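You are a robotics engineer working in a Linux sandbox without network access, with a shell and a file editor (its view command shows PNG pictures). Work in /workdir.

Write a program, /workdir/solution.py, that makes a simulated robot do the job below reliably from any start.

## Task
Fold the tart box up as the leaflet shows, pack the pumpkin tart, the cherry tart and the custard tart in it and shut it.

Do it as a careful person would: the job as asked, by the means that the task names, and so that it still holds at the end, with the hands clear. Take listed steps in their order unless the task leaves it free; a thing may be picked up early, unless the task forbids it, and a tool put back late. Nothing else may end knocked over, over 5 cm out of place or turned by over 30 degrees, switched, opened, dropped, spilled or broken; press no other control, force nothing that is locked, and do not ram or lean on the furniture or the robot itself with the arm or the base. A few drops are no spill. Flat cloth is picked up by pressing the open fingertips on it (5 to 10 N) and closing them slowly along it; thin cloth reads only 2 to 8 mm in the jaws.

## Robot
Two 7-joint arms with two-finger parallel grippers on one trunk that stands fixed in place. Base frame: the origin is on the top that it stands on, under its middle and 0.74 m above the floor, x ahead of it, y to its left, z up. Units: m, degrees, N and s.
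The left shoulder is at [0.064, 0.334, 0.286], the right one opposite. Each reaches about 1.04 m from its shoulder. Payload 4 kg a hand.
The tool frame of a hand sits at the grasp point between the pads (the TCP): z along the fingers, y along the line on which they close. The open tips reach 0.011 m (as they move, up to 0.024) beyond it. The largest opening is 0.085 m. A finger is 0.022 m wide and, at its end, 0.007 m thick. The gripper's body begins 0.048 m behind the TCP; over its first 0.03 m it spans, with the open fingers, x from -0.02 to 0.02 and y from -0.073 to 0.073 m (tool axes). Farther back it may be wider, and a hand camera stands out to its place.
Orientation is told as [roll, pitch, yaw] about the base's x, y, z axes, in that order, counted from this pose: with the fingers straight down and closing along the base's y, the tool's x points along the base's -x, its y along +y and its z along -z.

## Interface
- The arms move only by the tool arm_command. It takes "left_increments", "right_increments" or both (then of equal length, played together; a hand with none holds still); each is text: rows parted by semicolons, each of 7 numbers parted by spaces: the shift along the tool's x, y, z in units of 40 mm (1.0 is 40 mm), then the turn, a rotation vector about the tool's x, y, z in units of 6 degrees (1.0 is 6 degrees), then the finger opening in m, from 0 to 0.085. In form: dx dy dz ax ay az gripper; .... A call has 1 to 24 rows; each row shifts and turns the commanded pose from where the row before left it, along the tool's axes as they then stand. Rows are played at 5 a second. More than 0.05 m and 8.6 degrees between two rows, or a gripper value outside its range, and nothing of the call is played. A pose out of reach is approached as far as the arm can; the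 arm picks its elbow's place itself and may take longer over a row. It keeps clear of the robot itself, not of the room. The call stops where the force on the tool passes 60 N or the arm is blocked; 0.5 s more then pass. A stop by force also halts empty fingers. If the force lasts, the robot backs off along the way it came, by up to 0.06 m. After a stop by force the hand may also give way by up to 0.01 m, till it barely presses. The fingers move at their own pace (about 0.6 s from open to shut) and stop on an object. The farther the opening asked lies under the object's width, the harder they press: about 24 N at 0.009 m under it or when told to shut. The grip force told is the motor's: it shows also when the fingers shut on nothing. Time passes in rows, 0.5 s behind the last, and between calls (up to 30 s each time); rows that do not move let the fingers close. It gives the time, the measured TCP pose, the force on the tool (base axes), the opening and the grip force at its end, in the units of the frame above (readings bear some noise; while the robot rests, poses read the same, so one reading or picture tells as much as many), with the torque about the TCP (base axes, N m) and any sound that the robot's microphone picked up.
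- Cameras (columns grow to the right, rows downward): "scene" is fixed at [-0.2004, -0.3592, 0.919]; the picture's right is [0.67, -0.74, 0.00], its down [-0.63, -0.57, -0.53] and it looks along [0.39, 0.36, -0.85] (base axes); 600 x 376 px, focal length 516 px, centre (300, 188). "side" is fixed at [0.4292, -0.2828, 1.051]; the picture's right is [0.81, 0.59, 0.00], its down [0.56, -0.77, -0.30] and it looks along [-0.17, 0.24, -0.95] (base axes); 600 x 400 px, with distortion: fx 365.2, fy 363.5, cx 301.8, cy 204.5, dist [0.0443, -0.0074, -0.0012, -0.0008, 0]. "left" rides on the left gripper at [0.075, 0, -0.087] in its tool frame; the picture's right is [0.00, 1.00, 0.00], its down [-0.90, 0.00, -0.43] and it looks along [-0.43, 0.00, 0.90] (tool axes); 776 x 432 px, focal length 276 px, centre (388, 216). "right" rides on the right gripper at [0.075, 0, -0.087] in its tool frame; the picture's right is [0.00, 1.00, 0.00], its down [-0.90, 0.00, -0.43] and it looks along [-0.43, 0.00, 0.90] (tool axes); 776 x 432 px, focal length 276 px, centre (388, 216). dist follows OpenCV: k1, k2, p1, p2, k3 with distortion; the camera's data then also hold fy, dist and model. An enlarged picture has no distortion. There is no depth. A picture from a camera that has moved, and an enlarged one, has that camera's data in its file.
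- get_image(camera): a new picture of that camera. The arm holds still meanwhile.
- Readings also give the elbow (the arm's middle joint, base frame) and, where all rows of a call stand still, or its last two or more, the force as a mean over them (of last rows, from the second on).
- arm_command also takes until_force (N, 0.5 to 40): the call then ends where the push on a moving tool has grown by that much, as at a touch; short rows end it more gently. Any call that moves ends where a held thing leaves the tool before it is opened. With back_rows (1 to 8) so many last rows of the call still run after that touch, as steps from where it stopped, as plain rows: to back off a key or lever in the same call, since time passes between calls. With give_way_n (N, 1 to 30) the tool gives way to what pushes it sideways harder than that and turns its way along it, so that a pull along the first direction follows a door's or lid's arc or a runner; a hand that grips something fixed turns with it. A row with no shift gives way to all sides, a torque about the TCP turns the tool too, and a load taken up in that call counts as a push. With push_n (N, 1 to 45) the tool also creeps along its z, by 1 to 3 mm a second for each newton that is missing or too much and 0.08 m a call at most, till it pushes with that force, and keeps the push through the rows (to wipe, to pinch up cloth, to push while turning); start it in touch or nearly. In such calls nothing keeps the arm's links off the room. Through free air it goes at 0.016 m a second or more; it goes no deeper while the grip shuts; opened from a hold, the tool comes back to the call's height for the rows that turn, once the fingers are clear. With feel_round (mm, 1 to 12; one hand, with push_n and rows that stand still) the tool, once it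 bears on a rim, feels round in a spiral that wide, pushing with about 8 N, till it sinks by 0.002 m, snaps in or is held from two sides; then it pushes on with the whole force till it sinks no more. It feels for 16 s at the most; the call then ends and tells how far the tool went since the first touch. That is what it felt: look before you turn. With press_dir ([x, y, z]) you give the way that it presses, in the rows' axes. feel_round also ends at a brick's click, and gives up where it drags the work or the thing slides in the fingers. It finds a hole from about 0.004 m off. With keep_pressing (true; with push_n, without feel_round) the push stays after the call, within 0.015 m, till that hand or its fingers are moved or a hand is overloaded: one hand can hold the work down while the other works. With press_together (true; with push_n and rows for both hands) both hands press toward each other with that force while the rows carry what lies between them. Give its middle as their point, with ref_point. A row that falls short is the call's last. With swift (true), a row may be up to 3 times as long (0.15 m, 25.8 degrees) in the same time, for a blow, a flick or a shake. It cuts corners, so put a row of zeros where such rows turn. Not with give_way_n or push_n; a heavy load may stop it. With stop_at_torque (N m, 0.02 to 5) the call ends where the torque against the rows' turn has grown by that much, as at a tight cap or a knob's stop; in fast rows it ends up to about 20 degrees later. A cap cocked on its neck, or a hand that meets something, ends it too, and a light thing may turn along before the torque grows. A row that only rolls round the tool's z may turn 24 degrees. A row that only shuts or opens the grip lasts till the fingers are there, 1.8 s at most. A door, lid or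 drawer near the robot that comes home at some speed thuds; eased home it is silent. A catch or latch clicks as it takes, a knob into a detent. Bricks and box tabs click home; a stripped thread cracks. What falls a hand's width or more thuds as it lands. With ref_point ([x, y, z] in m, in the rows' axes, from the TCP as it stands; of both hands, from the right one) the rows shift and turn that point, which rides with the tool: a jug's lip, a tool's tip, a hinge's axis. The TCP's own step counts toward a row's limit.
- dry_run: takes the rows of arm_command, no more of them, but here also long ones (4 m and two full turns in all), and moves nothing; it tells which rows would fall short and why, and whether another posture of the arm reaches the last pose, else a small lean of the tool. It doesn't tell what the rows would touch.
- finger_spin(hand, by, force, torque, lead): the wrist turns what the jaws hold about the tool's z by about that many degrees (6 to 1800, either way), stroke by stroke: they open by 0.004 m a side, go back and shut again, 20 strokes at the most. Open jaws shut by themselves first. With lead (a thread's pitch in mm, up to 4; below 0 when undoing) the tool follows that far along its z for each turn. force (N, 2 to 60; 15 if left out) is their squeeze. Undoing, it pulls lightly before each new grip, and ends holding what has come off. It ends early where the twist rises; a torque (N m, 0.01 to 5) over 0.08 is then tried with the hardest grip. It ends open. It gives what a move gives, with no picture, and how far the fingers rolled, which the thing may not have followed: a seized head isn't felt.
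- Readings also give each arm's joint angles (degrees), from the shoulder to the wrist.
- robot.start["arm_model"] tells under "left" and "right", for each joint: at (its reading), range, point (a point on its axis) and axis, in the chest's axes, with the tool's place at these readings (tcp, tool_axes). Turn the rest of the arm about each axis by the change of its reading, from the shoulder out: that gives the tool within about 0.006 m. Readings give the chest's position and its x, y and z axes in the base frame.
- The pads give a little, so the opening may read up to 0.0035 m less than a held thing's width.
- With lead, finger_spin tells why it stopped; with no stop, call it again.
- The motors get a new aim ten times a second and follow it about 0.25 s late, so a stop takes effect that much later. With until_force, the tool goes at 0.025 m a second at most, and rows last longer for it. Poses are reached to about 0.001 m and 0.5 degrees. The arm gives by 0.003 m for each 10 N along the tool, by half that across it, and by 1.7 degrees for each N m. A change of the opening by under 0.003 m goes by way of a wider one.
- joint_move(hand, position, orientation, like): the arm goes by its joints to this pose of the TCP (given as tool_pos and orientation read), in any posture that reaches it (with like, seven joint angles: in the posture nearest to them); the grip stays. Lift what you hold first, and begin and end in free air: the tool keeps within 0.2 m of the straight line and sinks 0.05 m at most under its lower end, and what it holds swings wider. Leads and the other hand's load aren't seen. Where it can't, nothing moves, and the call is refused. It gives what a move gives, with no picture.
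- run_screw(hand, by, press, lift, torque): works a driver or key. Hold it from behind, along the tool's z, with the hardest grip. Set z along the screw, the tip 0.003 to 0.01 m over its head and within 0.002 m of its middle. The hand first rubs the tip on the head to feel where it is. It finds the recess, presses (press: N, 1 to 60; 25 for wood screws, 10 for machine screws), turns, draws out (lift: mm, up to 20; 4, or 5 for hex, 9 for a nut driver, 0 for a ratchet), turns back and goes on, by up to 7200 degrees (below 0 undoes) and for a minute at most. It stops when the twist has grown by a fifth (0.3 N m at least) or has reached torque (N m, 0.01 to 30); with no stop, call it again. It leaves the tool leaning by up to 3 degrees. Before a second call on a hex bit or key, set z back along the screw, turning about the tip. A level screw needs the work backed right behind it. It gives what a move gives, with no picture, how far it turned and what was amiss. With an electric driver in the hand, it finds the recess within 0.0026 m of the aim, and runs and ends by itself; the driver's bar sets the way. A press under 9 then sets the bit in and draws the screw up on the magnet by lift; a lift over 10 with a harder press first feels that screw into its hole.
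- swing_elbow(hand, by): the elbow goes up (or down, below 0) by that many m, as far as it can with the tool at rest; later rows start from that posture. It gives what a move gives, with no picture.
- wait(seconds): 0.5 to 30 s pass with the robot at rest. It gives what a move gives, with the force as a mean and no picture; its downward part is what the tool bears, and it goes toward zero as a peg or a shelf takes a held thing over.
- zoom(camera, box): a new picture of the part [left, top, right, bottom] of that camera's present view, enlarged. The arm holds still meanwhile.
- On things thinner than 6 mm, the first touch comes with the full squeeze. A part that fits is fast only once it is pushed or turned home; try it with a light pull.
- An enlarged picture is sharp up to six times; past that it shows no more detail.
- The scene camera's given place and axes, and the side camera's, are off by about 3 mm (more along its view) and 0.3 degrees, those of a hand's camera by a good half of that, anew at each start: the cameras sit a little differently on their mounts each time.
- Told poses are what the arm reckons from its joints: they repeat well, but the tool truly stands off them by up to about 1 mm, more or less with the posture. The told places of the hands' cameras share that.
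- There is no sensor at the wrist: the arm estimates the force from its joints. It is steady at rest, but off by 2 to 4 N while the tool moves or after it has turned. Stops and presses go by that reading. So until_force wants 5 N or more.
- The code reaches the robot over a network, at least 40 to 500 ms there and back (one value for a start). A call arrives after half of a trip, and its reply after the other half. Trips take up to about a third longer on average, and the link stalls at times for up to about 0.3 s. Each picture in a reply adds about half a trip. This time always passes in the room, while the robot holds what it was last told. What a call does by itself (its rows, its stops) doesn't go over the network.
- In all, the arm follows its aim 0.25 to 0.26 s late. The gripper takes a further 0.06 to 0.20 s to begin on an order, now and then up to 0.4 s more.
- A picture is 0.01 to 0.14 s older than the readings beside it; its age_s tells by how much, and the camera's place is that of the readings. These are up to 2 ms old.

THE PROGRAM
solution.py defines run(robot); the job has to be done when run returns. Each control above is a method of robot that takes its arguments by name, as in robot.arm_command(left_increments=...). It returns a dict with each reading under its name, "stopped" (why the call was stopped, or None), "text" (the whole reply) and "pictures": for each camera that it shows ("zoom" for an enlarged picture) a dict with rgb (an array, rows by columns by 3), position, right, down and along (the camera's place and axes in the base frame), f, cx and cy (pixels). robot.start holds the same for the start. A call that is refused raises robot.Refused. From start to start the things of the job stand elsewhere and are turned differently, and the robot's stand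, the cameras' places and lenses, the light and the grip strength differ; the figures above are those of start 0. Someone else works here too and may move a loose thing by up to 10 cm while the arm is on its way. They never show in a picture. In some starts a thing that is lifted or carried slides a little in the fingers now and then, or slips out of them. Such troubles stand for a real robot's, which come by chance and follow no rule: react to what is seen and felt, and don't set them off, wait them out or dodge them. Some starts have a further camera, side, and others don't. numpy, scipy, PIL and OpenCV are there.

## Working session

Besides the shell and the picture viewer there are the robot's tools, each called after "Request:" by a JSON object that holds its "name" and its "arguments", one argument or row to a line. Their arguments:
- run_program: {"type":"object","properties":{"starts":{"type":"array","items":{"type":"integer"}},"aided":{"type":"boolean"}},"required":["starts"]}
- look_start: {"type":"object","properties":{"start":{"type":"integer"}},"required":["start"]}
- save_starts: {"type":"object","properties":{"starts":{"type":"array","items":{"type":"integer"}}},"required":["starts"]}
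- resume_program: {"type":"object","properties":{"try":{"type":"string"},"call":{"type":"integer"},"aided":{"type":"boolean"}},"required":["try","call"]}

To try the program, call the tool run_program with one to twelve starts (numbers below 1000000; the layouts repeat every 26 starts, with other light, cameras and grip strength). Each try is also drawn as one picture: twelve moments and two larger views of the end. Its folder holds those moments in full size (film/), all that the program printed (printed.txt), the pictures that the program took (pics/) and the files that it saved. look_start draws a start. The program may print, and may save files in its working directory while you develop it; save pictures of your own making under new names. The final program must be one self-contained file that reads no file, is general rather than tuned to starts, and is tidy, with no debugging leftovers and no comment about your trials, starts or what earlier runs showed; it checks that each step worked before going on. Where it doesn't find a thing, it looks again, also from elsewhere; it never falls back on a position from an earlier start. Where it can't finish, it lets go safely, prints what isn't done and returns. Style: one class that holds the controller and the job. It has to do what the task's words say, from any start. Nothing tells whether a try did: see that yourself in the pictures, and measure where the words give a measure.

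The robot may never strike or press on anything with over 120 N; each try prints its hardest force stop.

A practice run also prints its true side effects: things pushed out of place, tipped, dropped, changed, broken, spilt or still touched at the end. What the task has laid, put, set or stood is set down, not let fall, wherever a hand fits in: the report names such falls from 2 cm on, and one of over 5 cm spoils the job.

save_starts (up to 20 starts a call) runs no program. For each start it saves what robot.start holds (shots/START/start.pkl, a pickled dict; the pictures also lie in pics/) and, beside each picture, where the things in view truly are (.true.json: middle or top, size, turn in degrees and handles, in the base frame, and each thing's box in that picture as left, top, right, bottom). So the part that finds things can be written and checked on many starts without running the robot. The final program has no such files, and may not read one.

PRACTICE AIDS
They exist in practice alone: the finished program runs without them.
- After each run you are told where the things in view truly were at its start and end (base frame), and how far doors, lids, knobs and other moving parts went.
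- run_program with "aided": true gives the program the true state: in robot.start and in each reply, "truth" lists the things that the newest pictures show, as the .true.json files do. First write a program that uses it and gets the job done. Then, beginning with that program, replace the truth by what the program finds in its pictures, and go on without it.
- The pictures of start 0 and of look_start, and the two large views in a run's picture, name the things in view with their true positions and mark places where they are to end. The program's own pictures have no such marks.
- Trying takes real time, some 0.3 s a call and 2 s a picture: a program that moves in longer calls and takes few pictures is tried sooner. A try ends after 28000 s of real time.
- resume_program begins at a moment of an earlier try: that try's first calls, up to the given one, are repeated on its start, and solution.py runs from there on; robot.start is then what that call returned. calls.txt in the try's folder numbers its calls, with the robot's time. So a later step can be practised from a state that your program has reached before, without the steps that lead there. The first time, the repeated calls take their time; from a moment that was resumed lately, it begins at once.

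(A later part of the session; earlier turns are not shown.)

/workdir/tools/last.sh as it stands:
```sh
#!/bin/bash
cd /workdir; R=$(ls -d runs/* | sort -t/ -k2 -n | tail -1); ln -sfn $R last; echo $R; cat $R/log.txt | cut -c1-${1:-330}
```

Request:
{"name": "resume_program", "arguments": {
  "try": "029_start16",
  "call": 116,
  "aided": true
}}

```text
start 16: the program crashed; ended at 349 s after 5 calls; force stops 0; side effects: none; picture: runs/030_start16/film.png
truly, at the start (base frame, m): tart box middle [0.255, 0.086, 0.002], turned 95.0 degrees; pumpkin tart middle [0.197, -0.267, 0.019], turned -48.0 degrees; tart box inside top [0.253, 0.086, 0.003], turned 95.0 degrees; cherry tart middle [0.261, -0.209, 0.019], turned -48.0 degrees; custard tart middle [0.325, -0.152, 0.019], turned -48.0 degrees; tart box inner wall middle [0.399, 0.097, 0.002], turned to 0.0 degrees (shut 90.0, open 0.0); tart box left front ear middle [0.362, -0.01, 0.002], turned to -0.0 degrees (shut 90.0, open 0.0); tart box wall top middle [0.375, 0.096, 0.002], turned to 0.0 degrees (shut 90.0, open 0.0); tart box front wall middle [0.352, 0.094, 0.002], turned to -0.0 degrees (shut 90.0, open 0.0); tart box left side middle [0.263, -0.018, 0.002], turned to 0.0 degrees (shut 90.0, open 0.0); tart box right front ear middle [0.345, 0.198, 0.002], turned to -0.0 degrees (shut 90.0, open 0.0); tart board middle [0.261, -0.209, 0.005], turned -48.0 degrees
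truly, at the end (base frame, m): tart box middle [0.281, 0.081, 0.002], turned 93.0 degrees; pumpkin tart middle [0.197, -0.267, 0.019], turned -48.0 degrees; tart box inside top [0.279, 0.081, 0.003], turned 93.0 degrees; cherry tart middle [0.261, -0.209, 0.019], turned -48.0 degrees; custard tart middle [0.325, -0.152, 0.019], turned -48.0 degrees; tart box wall top middle [0.354, 0.086, 0.043], turned to 81.5 degrees (shut 90.0, open 0.0); tart box inner wall middle [0.351, 0.085, 0.023], turned to 97.4 degrees (shut 90.0, open 0.0); tart box front wall middle [0.358, 0.086, 0.022], turned to 89.3 degrees (shut 90.0, open 0.0); tart box left front ear middle [0.358, 0.027, 0.023], turned to 89.5 degrees (shut 90.0, open 0.0); tart box right front ear middle [0.351, 0.144, 0.023], turned to 89.5 degrees (shut 90.0, open 0.0); tart box left side middle [0.286, -0.003, 0.022], turned to 88.5 degrees (shut 90.0, open 0.0); tart box right side middle [0.276, 0.166, 0.022], turned to 88.5 degrees (shut 90.0, open 0.0); tart box left back ear middle [0.211, 0.016, 0.022], turned to 87.9 degrees (shut 90.0, open 0.0); tart box right back ear middle [0.201, 0.138, 0.022], turned to 80.5 degrees (shut 90.0, open 0.0); tart box back wall middle [0.184, 0.076, 0.002], turned to 0.2 degrees (shut 90.0, open 0.0); tart box right lid wing middle [0.084, 0.165, 0.002], turned to 0.0 degrees (shut 90.0, open 0.0)
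truly, parts that move: tart box inner wall turns from 90 (shut) to 0 (open) degrees: 0 at the start, 0 to 108.9 on the way, 97.4 at the end; tart box left front ear turns from 90 (shut) to 0 (open) degrees: -0 at the start, -0 to 104.1 on the way, 89.5 at the end; tart box wall top turns from 90 (shut) to 0 (open) degrees: 0 at the start, 0 to 98.2 on the way, 81.5 at the end; tart box front wall turns from 90 (shut) to 0 (open) degrees: -0 at the start, -0 to 90.7 on the way, 89.3 at the end; tart box left side turns from 90 (shut) to 0 (open) degrees: 0 at the start, 0 to 91.7 on the way, 88.5 at the end; tart box right front ear turns from 90 (shut) to 0 (open) degrees: -0 at the start, -0 to 102 on the way, 89.5 at the end; tart box right back ear turns from 90 (shut) to 0 (open) degrees: 80.6 at the start, 80.5 to 80.6 on the way, 80.5 at the end; tart box back wall turns from 90 (shut) to 0 (open) degrees: 0.4 at the start, 0.2 to 0.5 on the way, 0.2 at the end
Traceback (most recent call last):
  File "solution.py", line 244, in run
    d.move(left=[(np.array([.36,.3,.14]),RL)])
    ~~~~~~^^^^^^^^^^^^^^^^^^^^^^^^^^^^^^^^^^^^
  File "solution.py", line 65, in move
    if 'out of reach' in r['text'] or 'blocked' in r['text']: raise RuntimeError('short')
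                                                              ^^^^^^^^^^^^^^^^^^^^^^^^^^^
RuntimeError: short
```

```bash
cd /workdir; tools/last.sh | sed -E 's/[LR](back_ear|front_ear|side)=[0-9]* //g'
```

```text
runs/030_start16
#3  heard: click, click | r z=68.7 err=[0.1 0.7 8.9] 0.4d F=[-2.1, -4.8, 16.8] w=0.0
#3 seat tip -9.4 -73.3 43.9 F -4.7 2.4 16.8 back_wall=0 front_wall=89 inner_wall=97 wall_top=82 [0.281, 0.081, 0.001] 93.0 0
time: 342.1
left_tool_pos: [0.2271, 0.1034, 0.0275]
left_orientation: [1.7, -10.7, -7.0]
left_force: [-5.5, 3.1, 44.5]
left_still pressing with: 45
left_torque: [0.14, 0.49, 0.11]
left_grip_width: 0.0
left_finger_force: 30.9
left_joint angles: [76.9, 32.1, 17.0, 142.9, 27.4, 1.7, 96.7]
left_elbow: [0.1159, 0.112, 0.641]
right_tool_pos: [0.3546, 0.0759, 0.0687]
right_orientation: [0.3, -0.1, -86.5]
right_force: [-2.1, -4.8, 16.8]
right_torque: [0.01, 0.16, 0.1]
right_grip_width: 0.0
right_finger_force: 30.9
right_joint angles: [33.5, 47.1, -34.4, 92.6, 32.7, 50.6, 12.8]
right_elbow: [0.3193, -0.1659, 0.575]
right joints allow a turn about the tool's z of: [240.0, -190.0]
chest position: [0.0, 0.0001, 0.2858]
chest axes: [[1.0, 0.0, 0.0005], [0.0, 1.0, 0.0002], [-0.0005, -0.0002, 1.0]]
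heard: click, click ['stopped', 'text', 'time', 'left_tool_pos', 'left_orientation', 'left_force', 'left_still pressing with', 'left_torque', 'left_grip_width', 'left_finger_force', 'left_joint angles', 'left_elbow', 'right_tool_pos', 'right_orientation', 'right_force', 'right_torque', 'right_grip_width', 'right_finger_force', '
#4 seated tip -9.2 -73.2 85.5 F -0.5 -1.2 -0.2 front_wall=89 inner_wall=97 wall_top=82 [0.281, 0.081, 0.002] 93.0 0
#5  left hand out of reach, approached as far as the arm can: row 14 (row 14: joint 6, 7 at its end (1 is at the shoulder); short by 0.004 m and 2.0 degrees) | l z=128.0 err=[-36.3 -55.1 -12. ] 40.7d F=[-3.7, 6.6, 0.8] w=0.0
```

```bash
cd /workdir; ls dev tools runs | head -100
```

```text
dev:
e1.py
e10.py
e11.py
e12.py
e2.py
e3.py
e4.py
e5.py
e6.py
e7.py
e8.py
e9.py
front_a.py
front_b.py
lib.py
mk.sh
ops.py

runs:
003_start1
004_start8
005_start0
006_start0
007_start0
008_start4
009_start16
010_start16
011_start16
012_start16
013_start16
014_start16
015_start16
016_start16
017_start16
018_start16
019_start16
020_start16
021_start16
022_start16
023_start16
024_start16
025_start16
026_start16
027_start16
028_start16
029_start16
030_start16

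tools:
geom.py
grip.py
last.sh
layouts.py
mos.py
rect.py
summ.py
```

```bash
cd /workdir; cat dev/lib.py; cat dev/ops.py
```

```text
import numpy as np, cv2, time
from scipy.spatial.transform import Rotation as Rot, Slerp
from PIL import Image
np.set_printoptions(precision=4, suppress=True, linewidth=200)
R0=np.diag([-1.,1.,-1.])
def rpy(r,p,y): return Rot.from_euler('xyz',[r,p,y],degrees=True).as_matrix()@R0
def to_rpy(R): return Rot.from_matrix(R@R0).as_euler('xyz',degrees=True)
def rot(axis,deg):
    a=np.array(axis,float); return Rot.from_rotvec(a/np.linalg.norm(a)*np.radians(deg)).as_matrix()
def unit(v): v=np.array(v,float); return v/np.linalg.norm(v)
def frame(z,x):
    z=unit(z); x=np.array(x,float); x=unit(x-z*(x@z)); return np.column_stack([x,np.cross(z,x),z])
HANDS=('left','right')
class Dev:
    def __init__(s,robot):
        s.robot=robot; s.r=dict(robot.start); s.T={}; s.n=0; s.model=robot.start.get('arm_model') or ARM_MODEL
        s.take(robot.start)
        s.cmd={h:s.pose(h) for h in HANDS}
        s.grip={h:min(.085,max(0,s.r[h+'_grip_width'])) for h in HANDS}
        for h in HANDS:
            if s.grip[h]<0.003: s.grip[h]=0
    def take(s,r):
        s.r.update(r)
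        if r.get('truth'):
            for t in r['truth']: s.T[t['name'].replace('tart box ','')]=dict(t,at=s.r['time'])
        return r
    def pose(s,h): return np.array(s.r[h+'_tool_pos'],float),rpy(*s.r[h+'_orientation'])
    def sync(s):
        for h in HANDS: s.cmd[h]=s.pose(h)
    def plan(s,paths,step=0.04,turn=8.0):
        # paths: {hand:[(p,R,g),...]} equal lengths
        n=len(next(iter(paths.values()))); out={h:[] for h in paths}
        cur={h:s.cmd[h]+(s.grip[h],) for h in paths}
        for i in range(n):
            k=1; tg={}
            for h in paths:
                w=paths[h][i]; p,R=w[0],w[1]; g=w[2] if len(w)>2 and w[2] is not None else cur[h][2]
                p=cur[h][0] if p is None else np.array(p,float); R=cur[h][1] if R is None else R
                tg[h]=(p,R,g)
                k=max(k,int(np.ceil(np.linalg.norm(p-cur[h][0])/step-1e-6)),int(np.ceil(np.degrees(Rot.from_matrix(cur[h][1].T@R).magnitude())/turn-1e-6)))
            for h in paths:
                p,R,g=tg[h]; rv=Rot.from_matrix(cur[h][1].T@R).as_rotvec()
                for j in range(1,k+1):
                    out[h].append((cur[h][0]+(p-cur[h][0])*j/k,cur[h][1]@Rot.from_rotvec(rv*j/k).as_matrix(),g))
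                cur[h]=tg[h]
        return out
    def rows(s,h,ws):
        p,R=s.cmd[h]; o=[]
        for q,Q,g in ws:
            o.append(' '.join('%.5f'%v for v in [*(R.T@(q-p)/0.04),*(np.degrees(Rot.from_matrix(R.T@Q).as_rotvec())/6),g])); p,R=q,Q
        return ';'.join(o)
    def move(s,step=0.04,turn=8.0,quiet=True,tag='',left=None,right=None,**kw):
        paths={h:v for h,v in (('left',left),('right',right)) if v is not None}
        pl=s.plan(paths,step,turn); n=len(next(iter(pl.values())))
        i=0; again=0
        while i<n:
            r=s.take(s.robot.arm_command(**{h+'_increments':s.rows(h,pl[h][i:i+24]) for h in pl},**kw)); s.n+=1
            for h in pl:
                w=pl[h][i:i+24][-1]; s.cmd[h]=w[:2]; s.grip[h]=w[2]
            ex=[l.replace('the force on the tool changed by as much as was asked','TOUCH').split('; the commanded pose')[0] for l in extra(r)]
            if not quiet or [l for l in ex if 'TOUCH' not in l]:
                print(f'#{s.n} {tag}',*ex,*[s.brief(h) for h in pl])
            if r['stopped'] or kw.get('push_n') or kw.get('give_way_n') or 'out of reach' in r['text']:
                for h in pl: s.cmd[h]=s.pose(h)
                if 'out of reach' in r['text'] or 'blocked' in r['text']: raise RuntimeError('short')
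                if r['stopped'] and 'left the tool' in r['stopped'] and again<4:
                    again+=1; h=next(iter(pl)); k=i+int(np.argmin([np.linalg.norm(w[0]-s.cmd[h][0]) for w in pl[h][i:i+24]]))
                    rest={h:pl[h][k:] for h in pl}; pl=s.plan(rest,step,turn); n=len(pl[h]); i=0; continue
                if r['stopped']: return r
            i+=24
        return r
    def go(s,h,*ws,**kw): return s.move(**{h:list(ws)},**kw)
    def brief(s,h):
        p,R=s.pose(h); e=(p-s.cmd[h][0])*1000
        return f'| {h[0]} z={p[2]*1000:.1f} err={np.round(e,1)} {np.degrees(Rot.from_matrix(R.T@s.cmd[h][1]).magnitude()):.1f}d F={s.r[h+"_force"]} w={s.r[h+"_grip_width"]*1000:.1f}'
    def call(s,name,**kw):
        r=s.take(getattr(s.robot,name)(**kw)); s.n+=1; return r
    def pic(s,cam,name=None):
        r=s.call('get_image',camera=cam); P=r['pictures'][cam]
        if name: Image.fromarray(P['rgb']).save(name+'.png')
        return P
    def zoom_at(s,cam,P,pt,half,name=None):
        u=proj(P,pt); d=(np.array(pt)-P['position'])@P['along']; hw=half*P['f']/d; H,W=P['rgb'].shape[:2]; hh=hw*H/W
        b=[max(0,u[0]-hw),max(0,u[1]-hh),min(W,u[0]+hw),min(H,u[1]+hh)]
        r=s.call('zoom',camera=cam,box=[float(x) for x in b]); Z=r['pictures']['zoom']
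        if name: Image.fromarray(Z['rgb']).save(name+'.png')
        return Z
    def angles(s):
        now=s.r['time']
        return ' '.join(f"{n.replace('left ','L').replace('right ','R').replace(' ','_')}={t['now']:.0f}" for n,t in sorted(s.T.items()) if 'now' in t and now-t['at']<1.5 and abs(t['now'])>=.5)
    def box(s):
        b=s.T['tart box']; a=b['yaw']
        return np.array([*b['centre'][:2],0.]),rot([0,0,1],a)
def proj(P,X):
    d=np.array(X,float)-P['position']; z=d@P['along']
    return np.stack([P['cx']+P['f']*(d@P['right'])/z,P['cy']+P.get('fy',P['f'])*(d@P['down'])/z],-1)
class Kin:
    def __init__(k,model,chest):
        k.q0=np.radians(model['at']); k.pt=np.array(model['point'])+chest; k.ax=np.array(model['axis']); k.ax/=np.linalg.norm(k.ax,axis=1)[:,None]
        k.tcp=np.array(model['tcp'])+chest; k.Rt=np.array(model['tool_axes']).T; k.lim=np.radians(model['range'])
    def fk(k,q):
        R=np.eye(3); t=np.zeros(3); P=[];A=[]
        for i in range(7):
            P.append(R@k.pt[i]+t); A.append(R@k.ax[i])
            Q=cv2.Rodrigues(k.ax[i]*(q[i]-k.q0[i]))[0]
            t=t+R@(k.pt[i]-Q@k.pt[i]); R=R@Q
        return R@k.tcp+t,R@k.Rt,np.array(P),np.array(A)
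    def ik(k,p,R,q,up=0.5,it=60,side=np.zeros(3)):
        q=np.array(q,float)
        for _ in range(it):
            x,Q,P,A=k.fk(q); e=np.r_[p-x,0.3*Rot.from_matrix(R@Q.T).as_rotvec()]
            J=np.vstack([np.cross(A,x-P).T,0.3*A.T]); Jp=J.T@np.linalg.inv(J@J.T+1e-5*np.eye(6))
            g=np.zeros(7); g[:3]=np.cross(A[:3],P[3]-P[:3])@(np.array([0,0,1.])+side)
            dq=Jp@e+up*4*(g-Jp@J@g); dq*=min(1,.4/max(1e-9,abs(dq).max())); q=q+dq
        q=(q+np.pi)%(2*np.pi)-np.pi
        return q,np.linalg.norm(e)
def jmove(d,h,p,R,side=(0,0,0)):
    K=Kin(d.model[h],np.array([0,0,.2858])); q=np.radians(d.r[h+'_joint angles'])
    q,e=K.ik(np.array(p,float),R,q,side=np.array(side,float))
    r=d.call('joint_move',hand=h,position=[float(v) for v in p],orientation=[float(v) for v in to_rpy(R)],like=[float(v) for v in np.degrees(q)])
    d.cmd[h]=(np.array(p,float),R)
    if extra(r): print(f'#{d.n} jmove',h,np.round(r[h+'_joint angles']),*extra(r))
    return r
def extra(r): return [l for l in r['text'].split('\n') if not l.startswith(('left_','right_','chest','time','left joints','right joints','stops so'))]
import builtins,pickle,os
_LOG=open('log.txt','w')
def print(*a,**k): builtins.print(*a,**k,file=_LOG,flush=True)
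ARM_MODEL={'left': {'at': [41.82, 19.03, -2.4, 88.7, 0.87, 72.15, 135.64], 'range': [[-175.0, 175.0], [-126.0, 126.0], [-175.0, 175.0], [2.0, 145.0], [-175.0, 175.0], [-117.0, 117.0], [-175.0, 175.0]], 'point': [[0.06, 0.33, -0.1283], [0.0636, 0.334, 0.0], [0.119, 0.293, 0.1989], [0.1656, 0.2427, 0.3979], [0.3032, 0.0994, 0.3346], [0.3753, 0.0287, 0.3023], [0.3755, 0.0284, 0.1349]], 'axis': [[0.0, 0.0, -1.0], [0.6668, 0.7453, 0.0], [0.243, -0.2174, 0.9453], [0.6957, 0.7182, -0.0137], [0.6813, -0.6658, -0.3042], [0.6991, 0.715, 0.0008], [0.0023, -0.0011, -1.0]], 'slides': [False, False, False, False, False, False, False], 'tcp': [0.3759, 0.0282, -0.0072], 'tool_axes': [[-1.0, -0.0001, -0.0023], [-0.0001, 1.0, -0.0011], [0.0023, -0.0011, -1.0]]}, 'right': {'at': [-34.44, 22.48, -50.6, 101.87, 19.11, 64.68, 157.66], 'range': [[-175.0, 175.0], [-126.0, 126.0], [-175.0, 175.0], [2.0, 145.0], [-175.0, 175.0], [-117.0, 117.0], [-175.0, 175.0]], 'point': [[0.06, -0.33, -0.1283], [0.057, -0.3344, 0.0], [0.1197, -0.3852, 0.1944], [0.1846, -0.4248, 0.3907], [0.3574, -0.3473, 0.3034], [0.4459, -0.3107, 0.2581], [0.4459, -0.3106, 0.0907]], 'axis': [[0.0, 0.0, 1.0], [0.5656, 0.8247, 0.0], [-0.3154, 0.2163, -0.924], [-0.2298, 0.9273, 0.2955], [-0.8362, -0.3435, 0.4276], [-0.3802, 0.9249, -0.0004], [-0.0002, 0.0004, 1.0]], 'slides': [False, False, False, False, False, False, False], 'tcp': [0.4459, -0.3107, -0.0514], 'tool_axes': [[-1.0, -0.0001, -0.0002], [-0.0001, 1.0, -0.0004], [0.0002, -0.0004, -1.0]]}}
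def tip(w): return 0.011+np.sqrt(.05705**2-(w/2-.005)**2)-.043
def tcp(pt,R,off): return np.array(pt,float)-R@np.array(off,float)
def state(d,tag=''):
    b=d.T['tart box']; print('   ',tag,'box',b['centre'],b['yaw'],'tilt',b['tilt'],d.angles())
Z=np.array([0,0,1.]); OT=np.array([0,0,tip(0)])
class Ops(Dev):
    def look(s):
        s.pic('scene'); s.upd()
    def upd(s):
        T=s.T; b=T['tart box']; s.c=np.array([*b['centre'][:2],0.]); a=np.radians(b['yaw'])
        num=0;den=0
        for n,l in (('left side',(-84,0)),('right side',(84,0)),('front wall',(0,-76.5)),('back wall',(0,76.5))):
            if n in T and T[n]['at']==b['at']:
                v=np.array(T[n]['pivot'][:2])-s.c[:2]; e=np.arctan2(v[1],v[0])-np.arctan2(l[1],l[0])-a; num+=(e+np.pi)%(2*np.pi)-np.pi; den+=1
        a+=num/(den+1); s.B=rot(Z,np.degrees(a)); s.X=s.B[:,0]; s.Y=s.B[:,1]
    def W(s,x,y,z): return s.c+s.B@np.array([x,y,z],float)/1000
    def L(s,p): return s.B.T@(p-s.c)*1000
    def Rv(s,deg,lean=(0,0)):
        # vertical tool, camera towards box-frame azimuth deg
        a=np.radians(deg); return frame(-Z-s.B@np.array([*lean,0.]),s.B@[np.cos(a),np.sin(a),0])
    def up(s,h,z=.16):
        p,R=s.cmd[h]
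        if p[2]<z: s.go(h,(np.array([p[0],p[1],z]),R))
    def hover(s,h,pt,R,z=.15,side=(0,0,0)):
        s.up(h); jmove(s,h,tcp([pt[0],pt[1],z],R,OT),R,side)
    def park(s,h):
        s.up(h); sg=1 if h=='left' else -1; jmove(s,h,[.38,.27*sg,.3],frame(-Z,[1,0,0]))
    def hold(s,h,x,y,R,force=45,z=3):
        s.hover(h,s.W(x,y,0),R)
        s.go(h,(tcp(s.W(x,y,z+8),R,OT),R,0),(None,None))
        s.go(h,(tcp(s.W(x,y,z-8),R,OT),R,0),until_force=8)
        s.go(h,(None,None),(None,None),(None,None),push_n=force,keep_pressing=True)
    def log(s,h,tag):
        p,Q=s.pose(h); e=s.L(p+Q@OT); F=s.B.T@s.r[h+'_force']; b=s.T['tart box']
        print(f'#{s.n}',tag,'tip %.1f %.1f %.1f F %.1f %.1f %.1f'%(*e,*F),s.angles(),b['centre'],b['yaw'],b['tilt'])
    def fold(s,h,R,o,n,r,peak,wait,pre=13,rr=None):
        # flat flap: hinge point o (box mm), outward dir n, width r
        o=np.array([*o,0.]); n=np.array([*n,0.]); nw=s.B@n
        face=-nw*(.011 if abs(R[:,0]@nw)>.7 else .006)
        def at(u,z): return (tcp(s.W(*(o+n*u+Z*z)),R,OT)-face,R,0)
        s.hover(h,s.W(*(o+n*(r+18))),R)
        s.go(h,at(r+7,8),(None,None)); s.go(h,at(r+7,-6),until_force=6)
        z0=s.L(s.cmd[h][0]+R@OT)[2]+.1
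        s.go(h,at(r,z0),at(r-pre,z0),step=.006); s.log(h,'pre')
        arc=lambda a:at(r*np.cos(np.radians(a))-pre*np.cos(np.radians(a*1.5)),z0+r*np.sin(np.radians(a)))
        s.go(h,*[arc(a) for a in (5,10,15,20,25,30,35,40)],step=.005); s.log(h,'40')
        s.go(h,arc(45),at(r*.75,r*.8),at(r+6,r*.8),step=.01); s.log(h,'off')
        return at
    def side(s,h,sx,y,R,wait=15):
        at=s.fold(h,R,(84*sx,y),(sx,0),41.2,0,0)
        s.go(h,at(47,2),at(38,2),at(30,8),at(20,16),at(8,22),at(-5,23),at(-15,21),at(-23,19),step=.006); s.log(h,'over')
        s.call('wait',seconds=wait); s.log(h,'held')
        s.go(h,at(-15,25),at(20,25),step=.015); s.log(h,'rel')
    def ear(s,h,sx,sy,R,peak=150,wait=12,rho=28,z=14):
        def at(a,gap=0):
            a=np.radians(a); t=np.array([-sx*np.sin(a),sy*np.cos(a),0]); n=np.array([sx*np.cos(a),sy*np.sin(a),0]); nw=s.B@n
            hh=11*abs(nw@R[:,0])+13*abs(nw@R[:,1])
            return (tcp(s.W(*(np.array([sx*86,sy*73.3,z])+rho*t+(hh+1.5+gap)*n)),R,OT),R,0)
        s.hover(h,at(0,14)[0],R)
        s.go(h,at(0,14))
        s.go(h,*[at(a) for a in np.arange(0,peak+1,10)],step=.012); s.log(h,'ear peak')
        s.call('wait',seconds=wait)
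        s.go(h,*[at(a) for a in np.arange(peak,70,-15)]); s.up(h); s.log(h,'ear rel')
    def drag(s,h,c1,yaw1,at=(0,0),az=0,force=20):
        R=s.Rv(az); o=[0,0,tip(.085)]
        s.hover(h,s.W(*at,0),R)
        s.go(h,(tcp(s.W(*at,11),R,o),R,.085),(None,None)); s.go(h,(tcp(s.W(*at,-6),R,o),R,.085),until_force=8)
        s.go(h,(None,None),(None,None),push_n=force)
        B1=rot(Z,yaw1); p,R=s.cmd[h]; D=B1@s.B.T
        s.go(h,(np.array([*c1,0])+D@(p-s.c),D@R),push_n=force,step=.01,turn=4,quiet=False)
        s.up(h); s.look(); s.log(h,'dragged')
    def reach(s,h,pt,R,rmin=.262):
        S=np.array([.06,.33 if h=='left' else -.33,0]); v=pt-R[:,2]*.333-S; v[2]=0; dd=np.linalg.norm(v)
        if dd>=rmin: return R
        return frame(R[:,2]-v/dd*(rmin-dd)/.333,R[:,0])
    def ear2(s,h,sx,sy,R,peak=160,rho=28,z=14):
        def at(a,gap=0,z=z):
            a=np.radians(a); t=np.array([-sx*np.sin(a),sy*np.cos(a),0]); n=np.array([sx*np.cos(a),sy*np.sin(a),0]); nw=s.B@n
            hh=11*abs(nw@R[:,0])+13*abs(nw@R[:,1]); p=s.W(*(np.array([sx*86,sy*73.3,z])+rho*t+(hh+1.5+gap)*n)); Q=s.reach(h,p,R)
            return (tcp(p,Q,OT),Q,0)
        s.up(h); jmove(s,h,*at(0,14,70)[:2])
        s.go(h,at(0,14),*[at(a) for a in np.arange(0,peak+1,20)],at(peak),at(peak),at(peak),step=.02); s.log(h,'ear peak')
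        s.go(h,*[at(a) for a in (140,115,90)],at(85,0,100)); s.log(h,'ear rel')
    def chain(s):
        a=np.radians(np.cumsum([s.T[n]['now'] for n in ('front wall','wall top','inner wall')]))
        L=np.array([41.3,6.7,39.5]); return -76.5-(L*np.cos(a)).sum(),1.5+(L*np.sin(a)).sum()
    def snap(s,name,cam='scene',at=(0,0,20),half=.16):
        if not hasattr(s,'P'): s.P={}
        if cam not in s.P or cam in HANDS: s.P[cam]=s.pic(cam)
        s.zoom_at(cam,s.P[cam],s.W(*at),half,name)
    def T_(s,x,y,z,R,g=0): return (tcp(s.W(x,y,z),R,OT),R,g)
    def rise(s,*hs,z=.11):
        s.move(**{h:[(np.array([*s.cmd[h][0][:2],max(z,s.cmd[h][0][2]+.02)]),None)] for h in hs})
        for h in hs: s.cmd[h]=s.pose(h)
    def press(s,h,x,y,R,force=45,z=3,g=0,keep=True):
        o=[0,0,tip(g)]
        s.go(h,(tcp(s.W(x,y,z+7),R,o),R,g)); s.go(h,(tcp(s.W(x,y,z-8),R,o),R,g),until_force=8)
        s.go(h,(None,None),(None,None),(None,None),push_n=force,keep_pressing=keep)
    def flap(s,h,R,o,n,r,peak,wait,pre=13):
        o=np.array([*o,0.]); n=np.array([*n,0.])
        def at(u,z): return s.T_(*(o+n*(u+11)+Z*z),R)
        s.go(h,at(r+6,6)); s.go(h,at(r+6,-6),until_force=6)
        z0=s.L(s.cmd[h][0]+R@OT)[2]+.1
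        arc=lambda a:at(r*np.cos(np.radians(a))-pre*np.cos(np.radians(a*1.5)),z0+r*np.sin(np.radians(a)))
        s.go(h,at(r-2,z0),at(r-pre+4,z0),*[arc(a) for a in (0,0,7,14,21,28,35,42)]); s.log(h,'42')
        s.go(h,at(r*.8,r*.6),at(r+5,r*.5),at(r+5,1.5),at(r,1.5)); s.log(h,'off')
        k=r/41.2; rho=.6*r+1; a=np.radians(peak-4)
        s.go(h,*[at(u*k-2,z*k) for u,z in ((36,2),(30,7),(25,12),(20,16),(8,22),(-5,23),(-14,21))],at(rho*np.cos(a)-4.5,rho*np.sin(a)-.5),step=.008); s.log(h,'over')
        s.call('wait',seconds=wait); s.log(h,'held')
        s.go(h,at(-12*k,25*k),at(20,25*k)); s.log(h,'rel')
```

```bash
cd /workdir; cat dev/e9.py; cat dev/front_a.py; cat dev/front_b.py; cat dev/e12.py; cat tools/last.sh; cat tools/mos.py
```

```text
def run(robot):
    t0=time.time()
    d=Ops(robot); d.look()
    d.park('left'); d.drag('right',(.29,.075),90,(0,0),180); d.park('right')
    d.hold('left',45,-30,d.Rv(-20)); d.look()
    d.side('right',-1,-30,d.Rv(180))
    d.up('right'); d.park('left')
    d.hold('right',-45,-40,d.Rv(180)); d.look()
    d.side('left',1,-40,d.Rv(-0))
    d.up('right'); d.park('left'); d.hold('right',-50,50,d.Rv(180),20); d.look()
    d.ear('left',1,-1,d.Rv(-30),160,3)
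    d.park('right'); d.hold('left',50,50,d.Rv(-30),20); d.look()
    d.ear('right',-1,-1,d.Rv(-150),160,3)
    d.park('right'); d.hold('left',50,-30,d.Rv(-20),20); d.look()
    d.ear('right',-1,1,d.Rv(180),160,3)
    d.park('left'); d.hold('right',-50,-50,d.Rv(-160),20); d.look()
    d.ear('left',1,1,d.Rv(-30,(0,-.2)),160,3)
    d.park('left'); d.park('right'); P=d.pic('scene'); d.zoom_at('scene',P,d.W(0,0,0),.25,'a'); d.log('left','end'); print(time.time()-t0)
def run(robot):
    d=Ops(robot); d.look(); h='right'
    RW=d.Rv(-90); R=d.Rv(0)
    def at(y,z): return (tcp(d.W(-10,y-11,z),RW,OT),RW,0)
    def C(y,z,w=0): return (tcp(d.W(-10,y,z),R,[0,0,tip(w/1000)]),R,w/1000)
    d.go(h,at(-170,20),at(-170,4)); d.go(h,at(-170,-5),until_force=6); d.log(h,'down')
    z0=d.L(d.cmd[h][0]+RW@OT)[2]+.1
    d.go(h,at(-164,z0),at(-156,z0),at(-156,z0+5),at(-155,z0+12),at(-153,20),at(-150,28),at(-146,36),step=.008); d.log(h,'lift')
    d.go(h,at(-139,38),at(-130,36),step=.01); d.log(h,'curl')
    d.go(h,at(-122,34),at(-115,34),step=.01); d.log(h,'curl')
    for aa in ((48,56,66,76),(88,98,108),(115,120)):
        d.go(h,*[at(-76.5-51*np.cos(a)+2,1.5+51*np.sin(a)) for a in np.radians(aa)]); d.log(h,'carry')
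    pass
    d.go(h,C(-50,46),turn=8.4); d.log(h,'spun')
    d.go(h,C(-56,47,12),C(-62,47,24),C(-69,47,36),C(-69,47,36)); d.log(h,'opened')
    pass
    def S(w,z,ya=-79): return C(ya+w/2,z,w)
    for pts in (((36,41,-86),(36,38,-81),(36,34)),((32,27),(28,21)),((24,15),(20.5,13)),((0,13),(0,14),(0,15)),((0,17),(0,19))):
        r_=d.go(h,*[S(*p) if p[0]>9 else (S(9.7,p[1])[0]-Z*.0003,R,0) for p in pts],quiet=False); d.log(h,'squeeze')
    d.snap('squeezed')
    d.go(h,(None,None,.03),(None,None),(None,None)); d.log(h,'open')
    d.up(h,.12); d.log(h,'up'); d.snap('done')
def run(robot):
    d=Ops(robot); d.look(); h='right'; R=d.Rv(0)
    def C(y,z,w=0): return (tcp(d.W(-10,y,z),R,[0,0,tip(w/1000)]),R,w/1000)
    d.cmd[h]=C(-69,47,36)[:2]; d.grip[h]=.036
    def S(w,z,ya=-79): return C(ya+w/2,z,w)
    def Q(y,z): return (tcp(d.W(-10,y,z),R,[0,0,tip(.015)]),R,0)
    d.go(h,S(36,41,-86),S(36,38,-81),S(36,32),S(36,26),S(32,20),S(32,12),S(32,5)); d.log(h,'down')
    d.go(h,S(26,5),S(20,5),Q(-71,5),Q(-72,5),Q(-72,5),quiet=False); d.log(h,'squeeze')
    for y,z in ((-75,5),(-78,5),(-76,9),(-76,13),(-76,17),(-75,21)):
        if d.T['inner wall']['now']>80: break
        d.go(h,Q(y,z),Q(y,z),quiet=False); d.log(h,'squeeze')
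    d.go(h,(None,None,.03),(None,None),(None,None)); d.log(h,'open')
    d.up(h,.12); d.log(h,'up'); d.snap('done')
def run(robot):
    d=Ops(robot); d.look(); h='right'; R=d.Rv(0)
    d.go(h,d.T_(-10,-73,52,R)); r=d.go(h,d.T_(-10,-73,35,R),until_force=25); d.log(h,'seat'); print(r['text'],[k for k in r])
    d.rise('left','right'); d.log(h,'seated')
    RL=frame(-Z,[1,.5,0]); R=frame(-Z,rot(Z,150)@[1,0,0])
    d.move(left=[(np.array([.36,.3,.14]),RL)])
    d.go(h,d.T_(0,105,80,R,.085))
    d.press(h,0,105,R,16,g=.085,keep=False)
    p=d.cmd[h][0]; q=np.array([.23,.115,p[2]])
    d.go(h,(q,R),(q,rot(Z,-90)@R),(q,rot(Z,-184)@R),(np.array([.255,.095,p[2]]),None),push_n=16,step=.015,turn=8)
    d.rise(h); d.look(); d.log(h,'turned')
    A,Bk=d.Rv(0),d.Rv(180)
    d.move(left=[d.T_(-35,205,70,d.Rv(180,(-.15,0)))],right=[d.T_(130,205,70,A)])
    d.press('left',-35,205,d.Rv(180,(-.15,0))); d.look()
    d.flap('right',A,(79.6,205),(1,0),32.7,142,12)
    d.rise('left','right',z=.09)
    d.move(right=[d.T_(35,205,70,d.Rv(0,(.15,0)))],left=[d.T_(-130,205,70,Bk)])
    d.press('right',35,205,d.Rv(0,(.15,0))); d.look()
    d.flap('left',Bk,(-79.6,205),(-1,0),32.7,142,12)
    d.rise('left','right',z=.09)
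    RH=d.Rv(0,(0,-.25)); RW=d.Rv(90)
    d.move(right=[d.T_(35,205,70,d.Rv(0,(.15,0))),d.T_(0,165,70,RH)],left=[d.T_(-130,310,70,d.Rv(135)),d.T_(0,310,70,RW)])
    d.press('right',0,165,RH); d.look()
    d.flap('left',RW,(0,260.3),(0,1),32.7,142,12,14)
    d.rise('left','right',z=.11); d.snap('a',at=(0,150,20),half=.22); d.log('left','end')
#!/bin/bash
cd /workdir; R=$(ls -d runs/* | sort -t/ -k2 -n | tail -1); ln -sfn $R last; echo $R; cat $R/log.txt | cut -c1-${1:-330}
import sys
from PIL import Image
n=int(sys.argv[1]); fs=sys.argv[2:]; ims=[Image.open(f if f.endswith('.png') else '/workdir/last/'+f+'.png') for f in fs]
w=min(ims[0].size[0],1800//n); h=int(w*ims[0].size[1]/ims[0].size[0]); M=Image.new('RGB',(n*w,-(-len(ims)//n)*h))
for i,m in enumerate(ims): m.thumbnail((w,h)); M.paste(m,(i%n*w,i//n*h))
M.save('/workdir/pics/m.png')
```

```bash
cd /workdir; ls runs/030_start16 runs/030_start16/film; tail -12 runs/030_start16/calls.txt | cut -c1-200; cat runs/030_start16/log.txt | cut -c1-400 | head -40; ls pics
```

```text
runs/030_start16:
calls.txt
film
film.png
log.txt
pics
printed.txt
solution.py

runs/030_start16/film:
00_328s.png
01_328s.png
02_328s.png
03_339s.png
04_339s.png
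05_339s.png
06_339s.png
07_339s.png
08_339s.png
09_349s.png
10_349s.png
11_349s.png
110 327.5 s arm_command
111 329.3 s arm_command
112 329.8 s get_image
113 332.4 s arm_command
114 334.4 s arm_command
115 336.8 s arm_command
116 338.3 s arm_command
117 338.8 s get_image
118 340.4 s arm_command
119 342.1 s arm_command
120 343.7 s arm_command
121 348.3 s arm_command
#3  heard: click, click | r z=68.7 err=[0.1 0.7 8.9] 0.4d F=[-2.1, -4.8, 16.8] w=0.0
#3 seat tip -9.4 -73.3 43.9 F -4.7 2.4 16.8 back_wall=0 front_wall=89 inner_wall=97 Lback_ear=88 Lfront_ear=90 Lside=88 Rback_ear=80 Rfront_ear=90 Rside=88 wall_top=82 [0.281, 0.081, 0.001] 93.0 0
time: 342.1
left_tool_pos: [0.2271, 0.1034, 0.0275]
left_orientation: [1.7, -10.7, -7.0]
left_force: [-5.5, 3.1, 44.5]
left_still pressing with: 45
left_torque: [0.14, 0.49, 0.11]
left_grip_width: 0.0
left_finger_force: 30.9
left_joint angles: [76.9, 32.1, 17.0, 142.9, 27.4, 1.7, 96.7]
left_elbow: [0.1159, 0.112, 0.641]
right_tool_pos: [0.3546, 0.0759, 0.0687]
right_orientation: [0.3, -0.1, -86.5]
right_force: [-2.1, -4.8, 16.8]
right_torque: [0.01, 0.16, 0.1]
right_grip_width: 0.0
right_finger_force: 30.9
right_joint angles: [33.5, 47.1, -34.4, 92.6, 32.7, 50.6, 12.8]
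right_elbow: [0.3193, -0.1659, 0.575]
right joints allow a turn about the tool's z of: [240.0, -190.0]
chest position: [0.0, 0.0001, 0.2858]
chest axes: [[1.0, 0.0, 0.0005], [0.0, 1.0, 0.0002], [-0.0005, -0.0002, 1.0]]
heard: click, click ['stopped', 'text', 'time', 'left_tool_pos', 'left_orientation', 'left_force', 'left_still pressing with', 'left_torque', 'left_grip_width', 'left_finger_force', 'left_joint angles', 'left_elbow', 'right_tool_pos', 'right_orientation', 'right_force', 'right_torque', 'right_grip_width', 'right_finger_force', 'right_joint angles', 'right_elbow', "right joints allow a turn about t
#4 seated tip -9.2 -73.2 85.5 F -0.5 -1.2 -0.2 front_wall=89 inner_wall=97 Lback_ear=88 Lfront_ear=90 Lside=88 Rback_ear=80 Rfront_ear=90 Rside=88 wall_top=82 [0.281, 0.081, 0.002] 93.0 0
#5  left hand out of reach, approached as far as the arm can: row 14 (row 14: joint 6, 7 at its end (1 is at the shoulder); short by 0.004 m and 2.0 degrees) | l z=128.0 err=[-36.3 -55.1 -12. ] 40.7d F=[-3.7, 6.6, 0.8] w=0.0
blank.png
grip.png
layouts.png
m.png
scenes0.png
scenes1.png
scenes2.png
```

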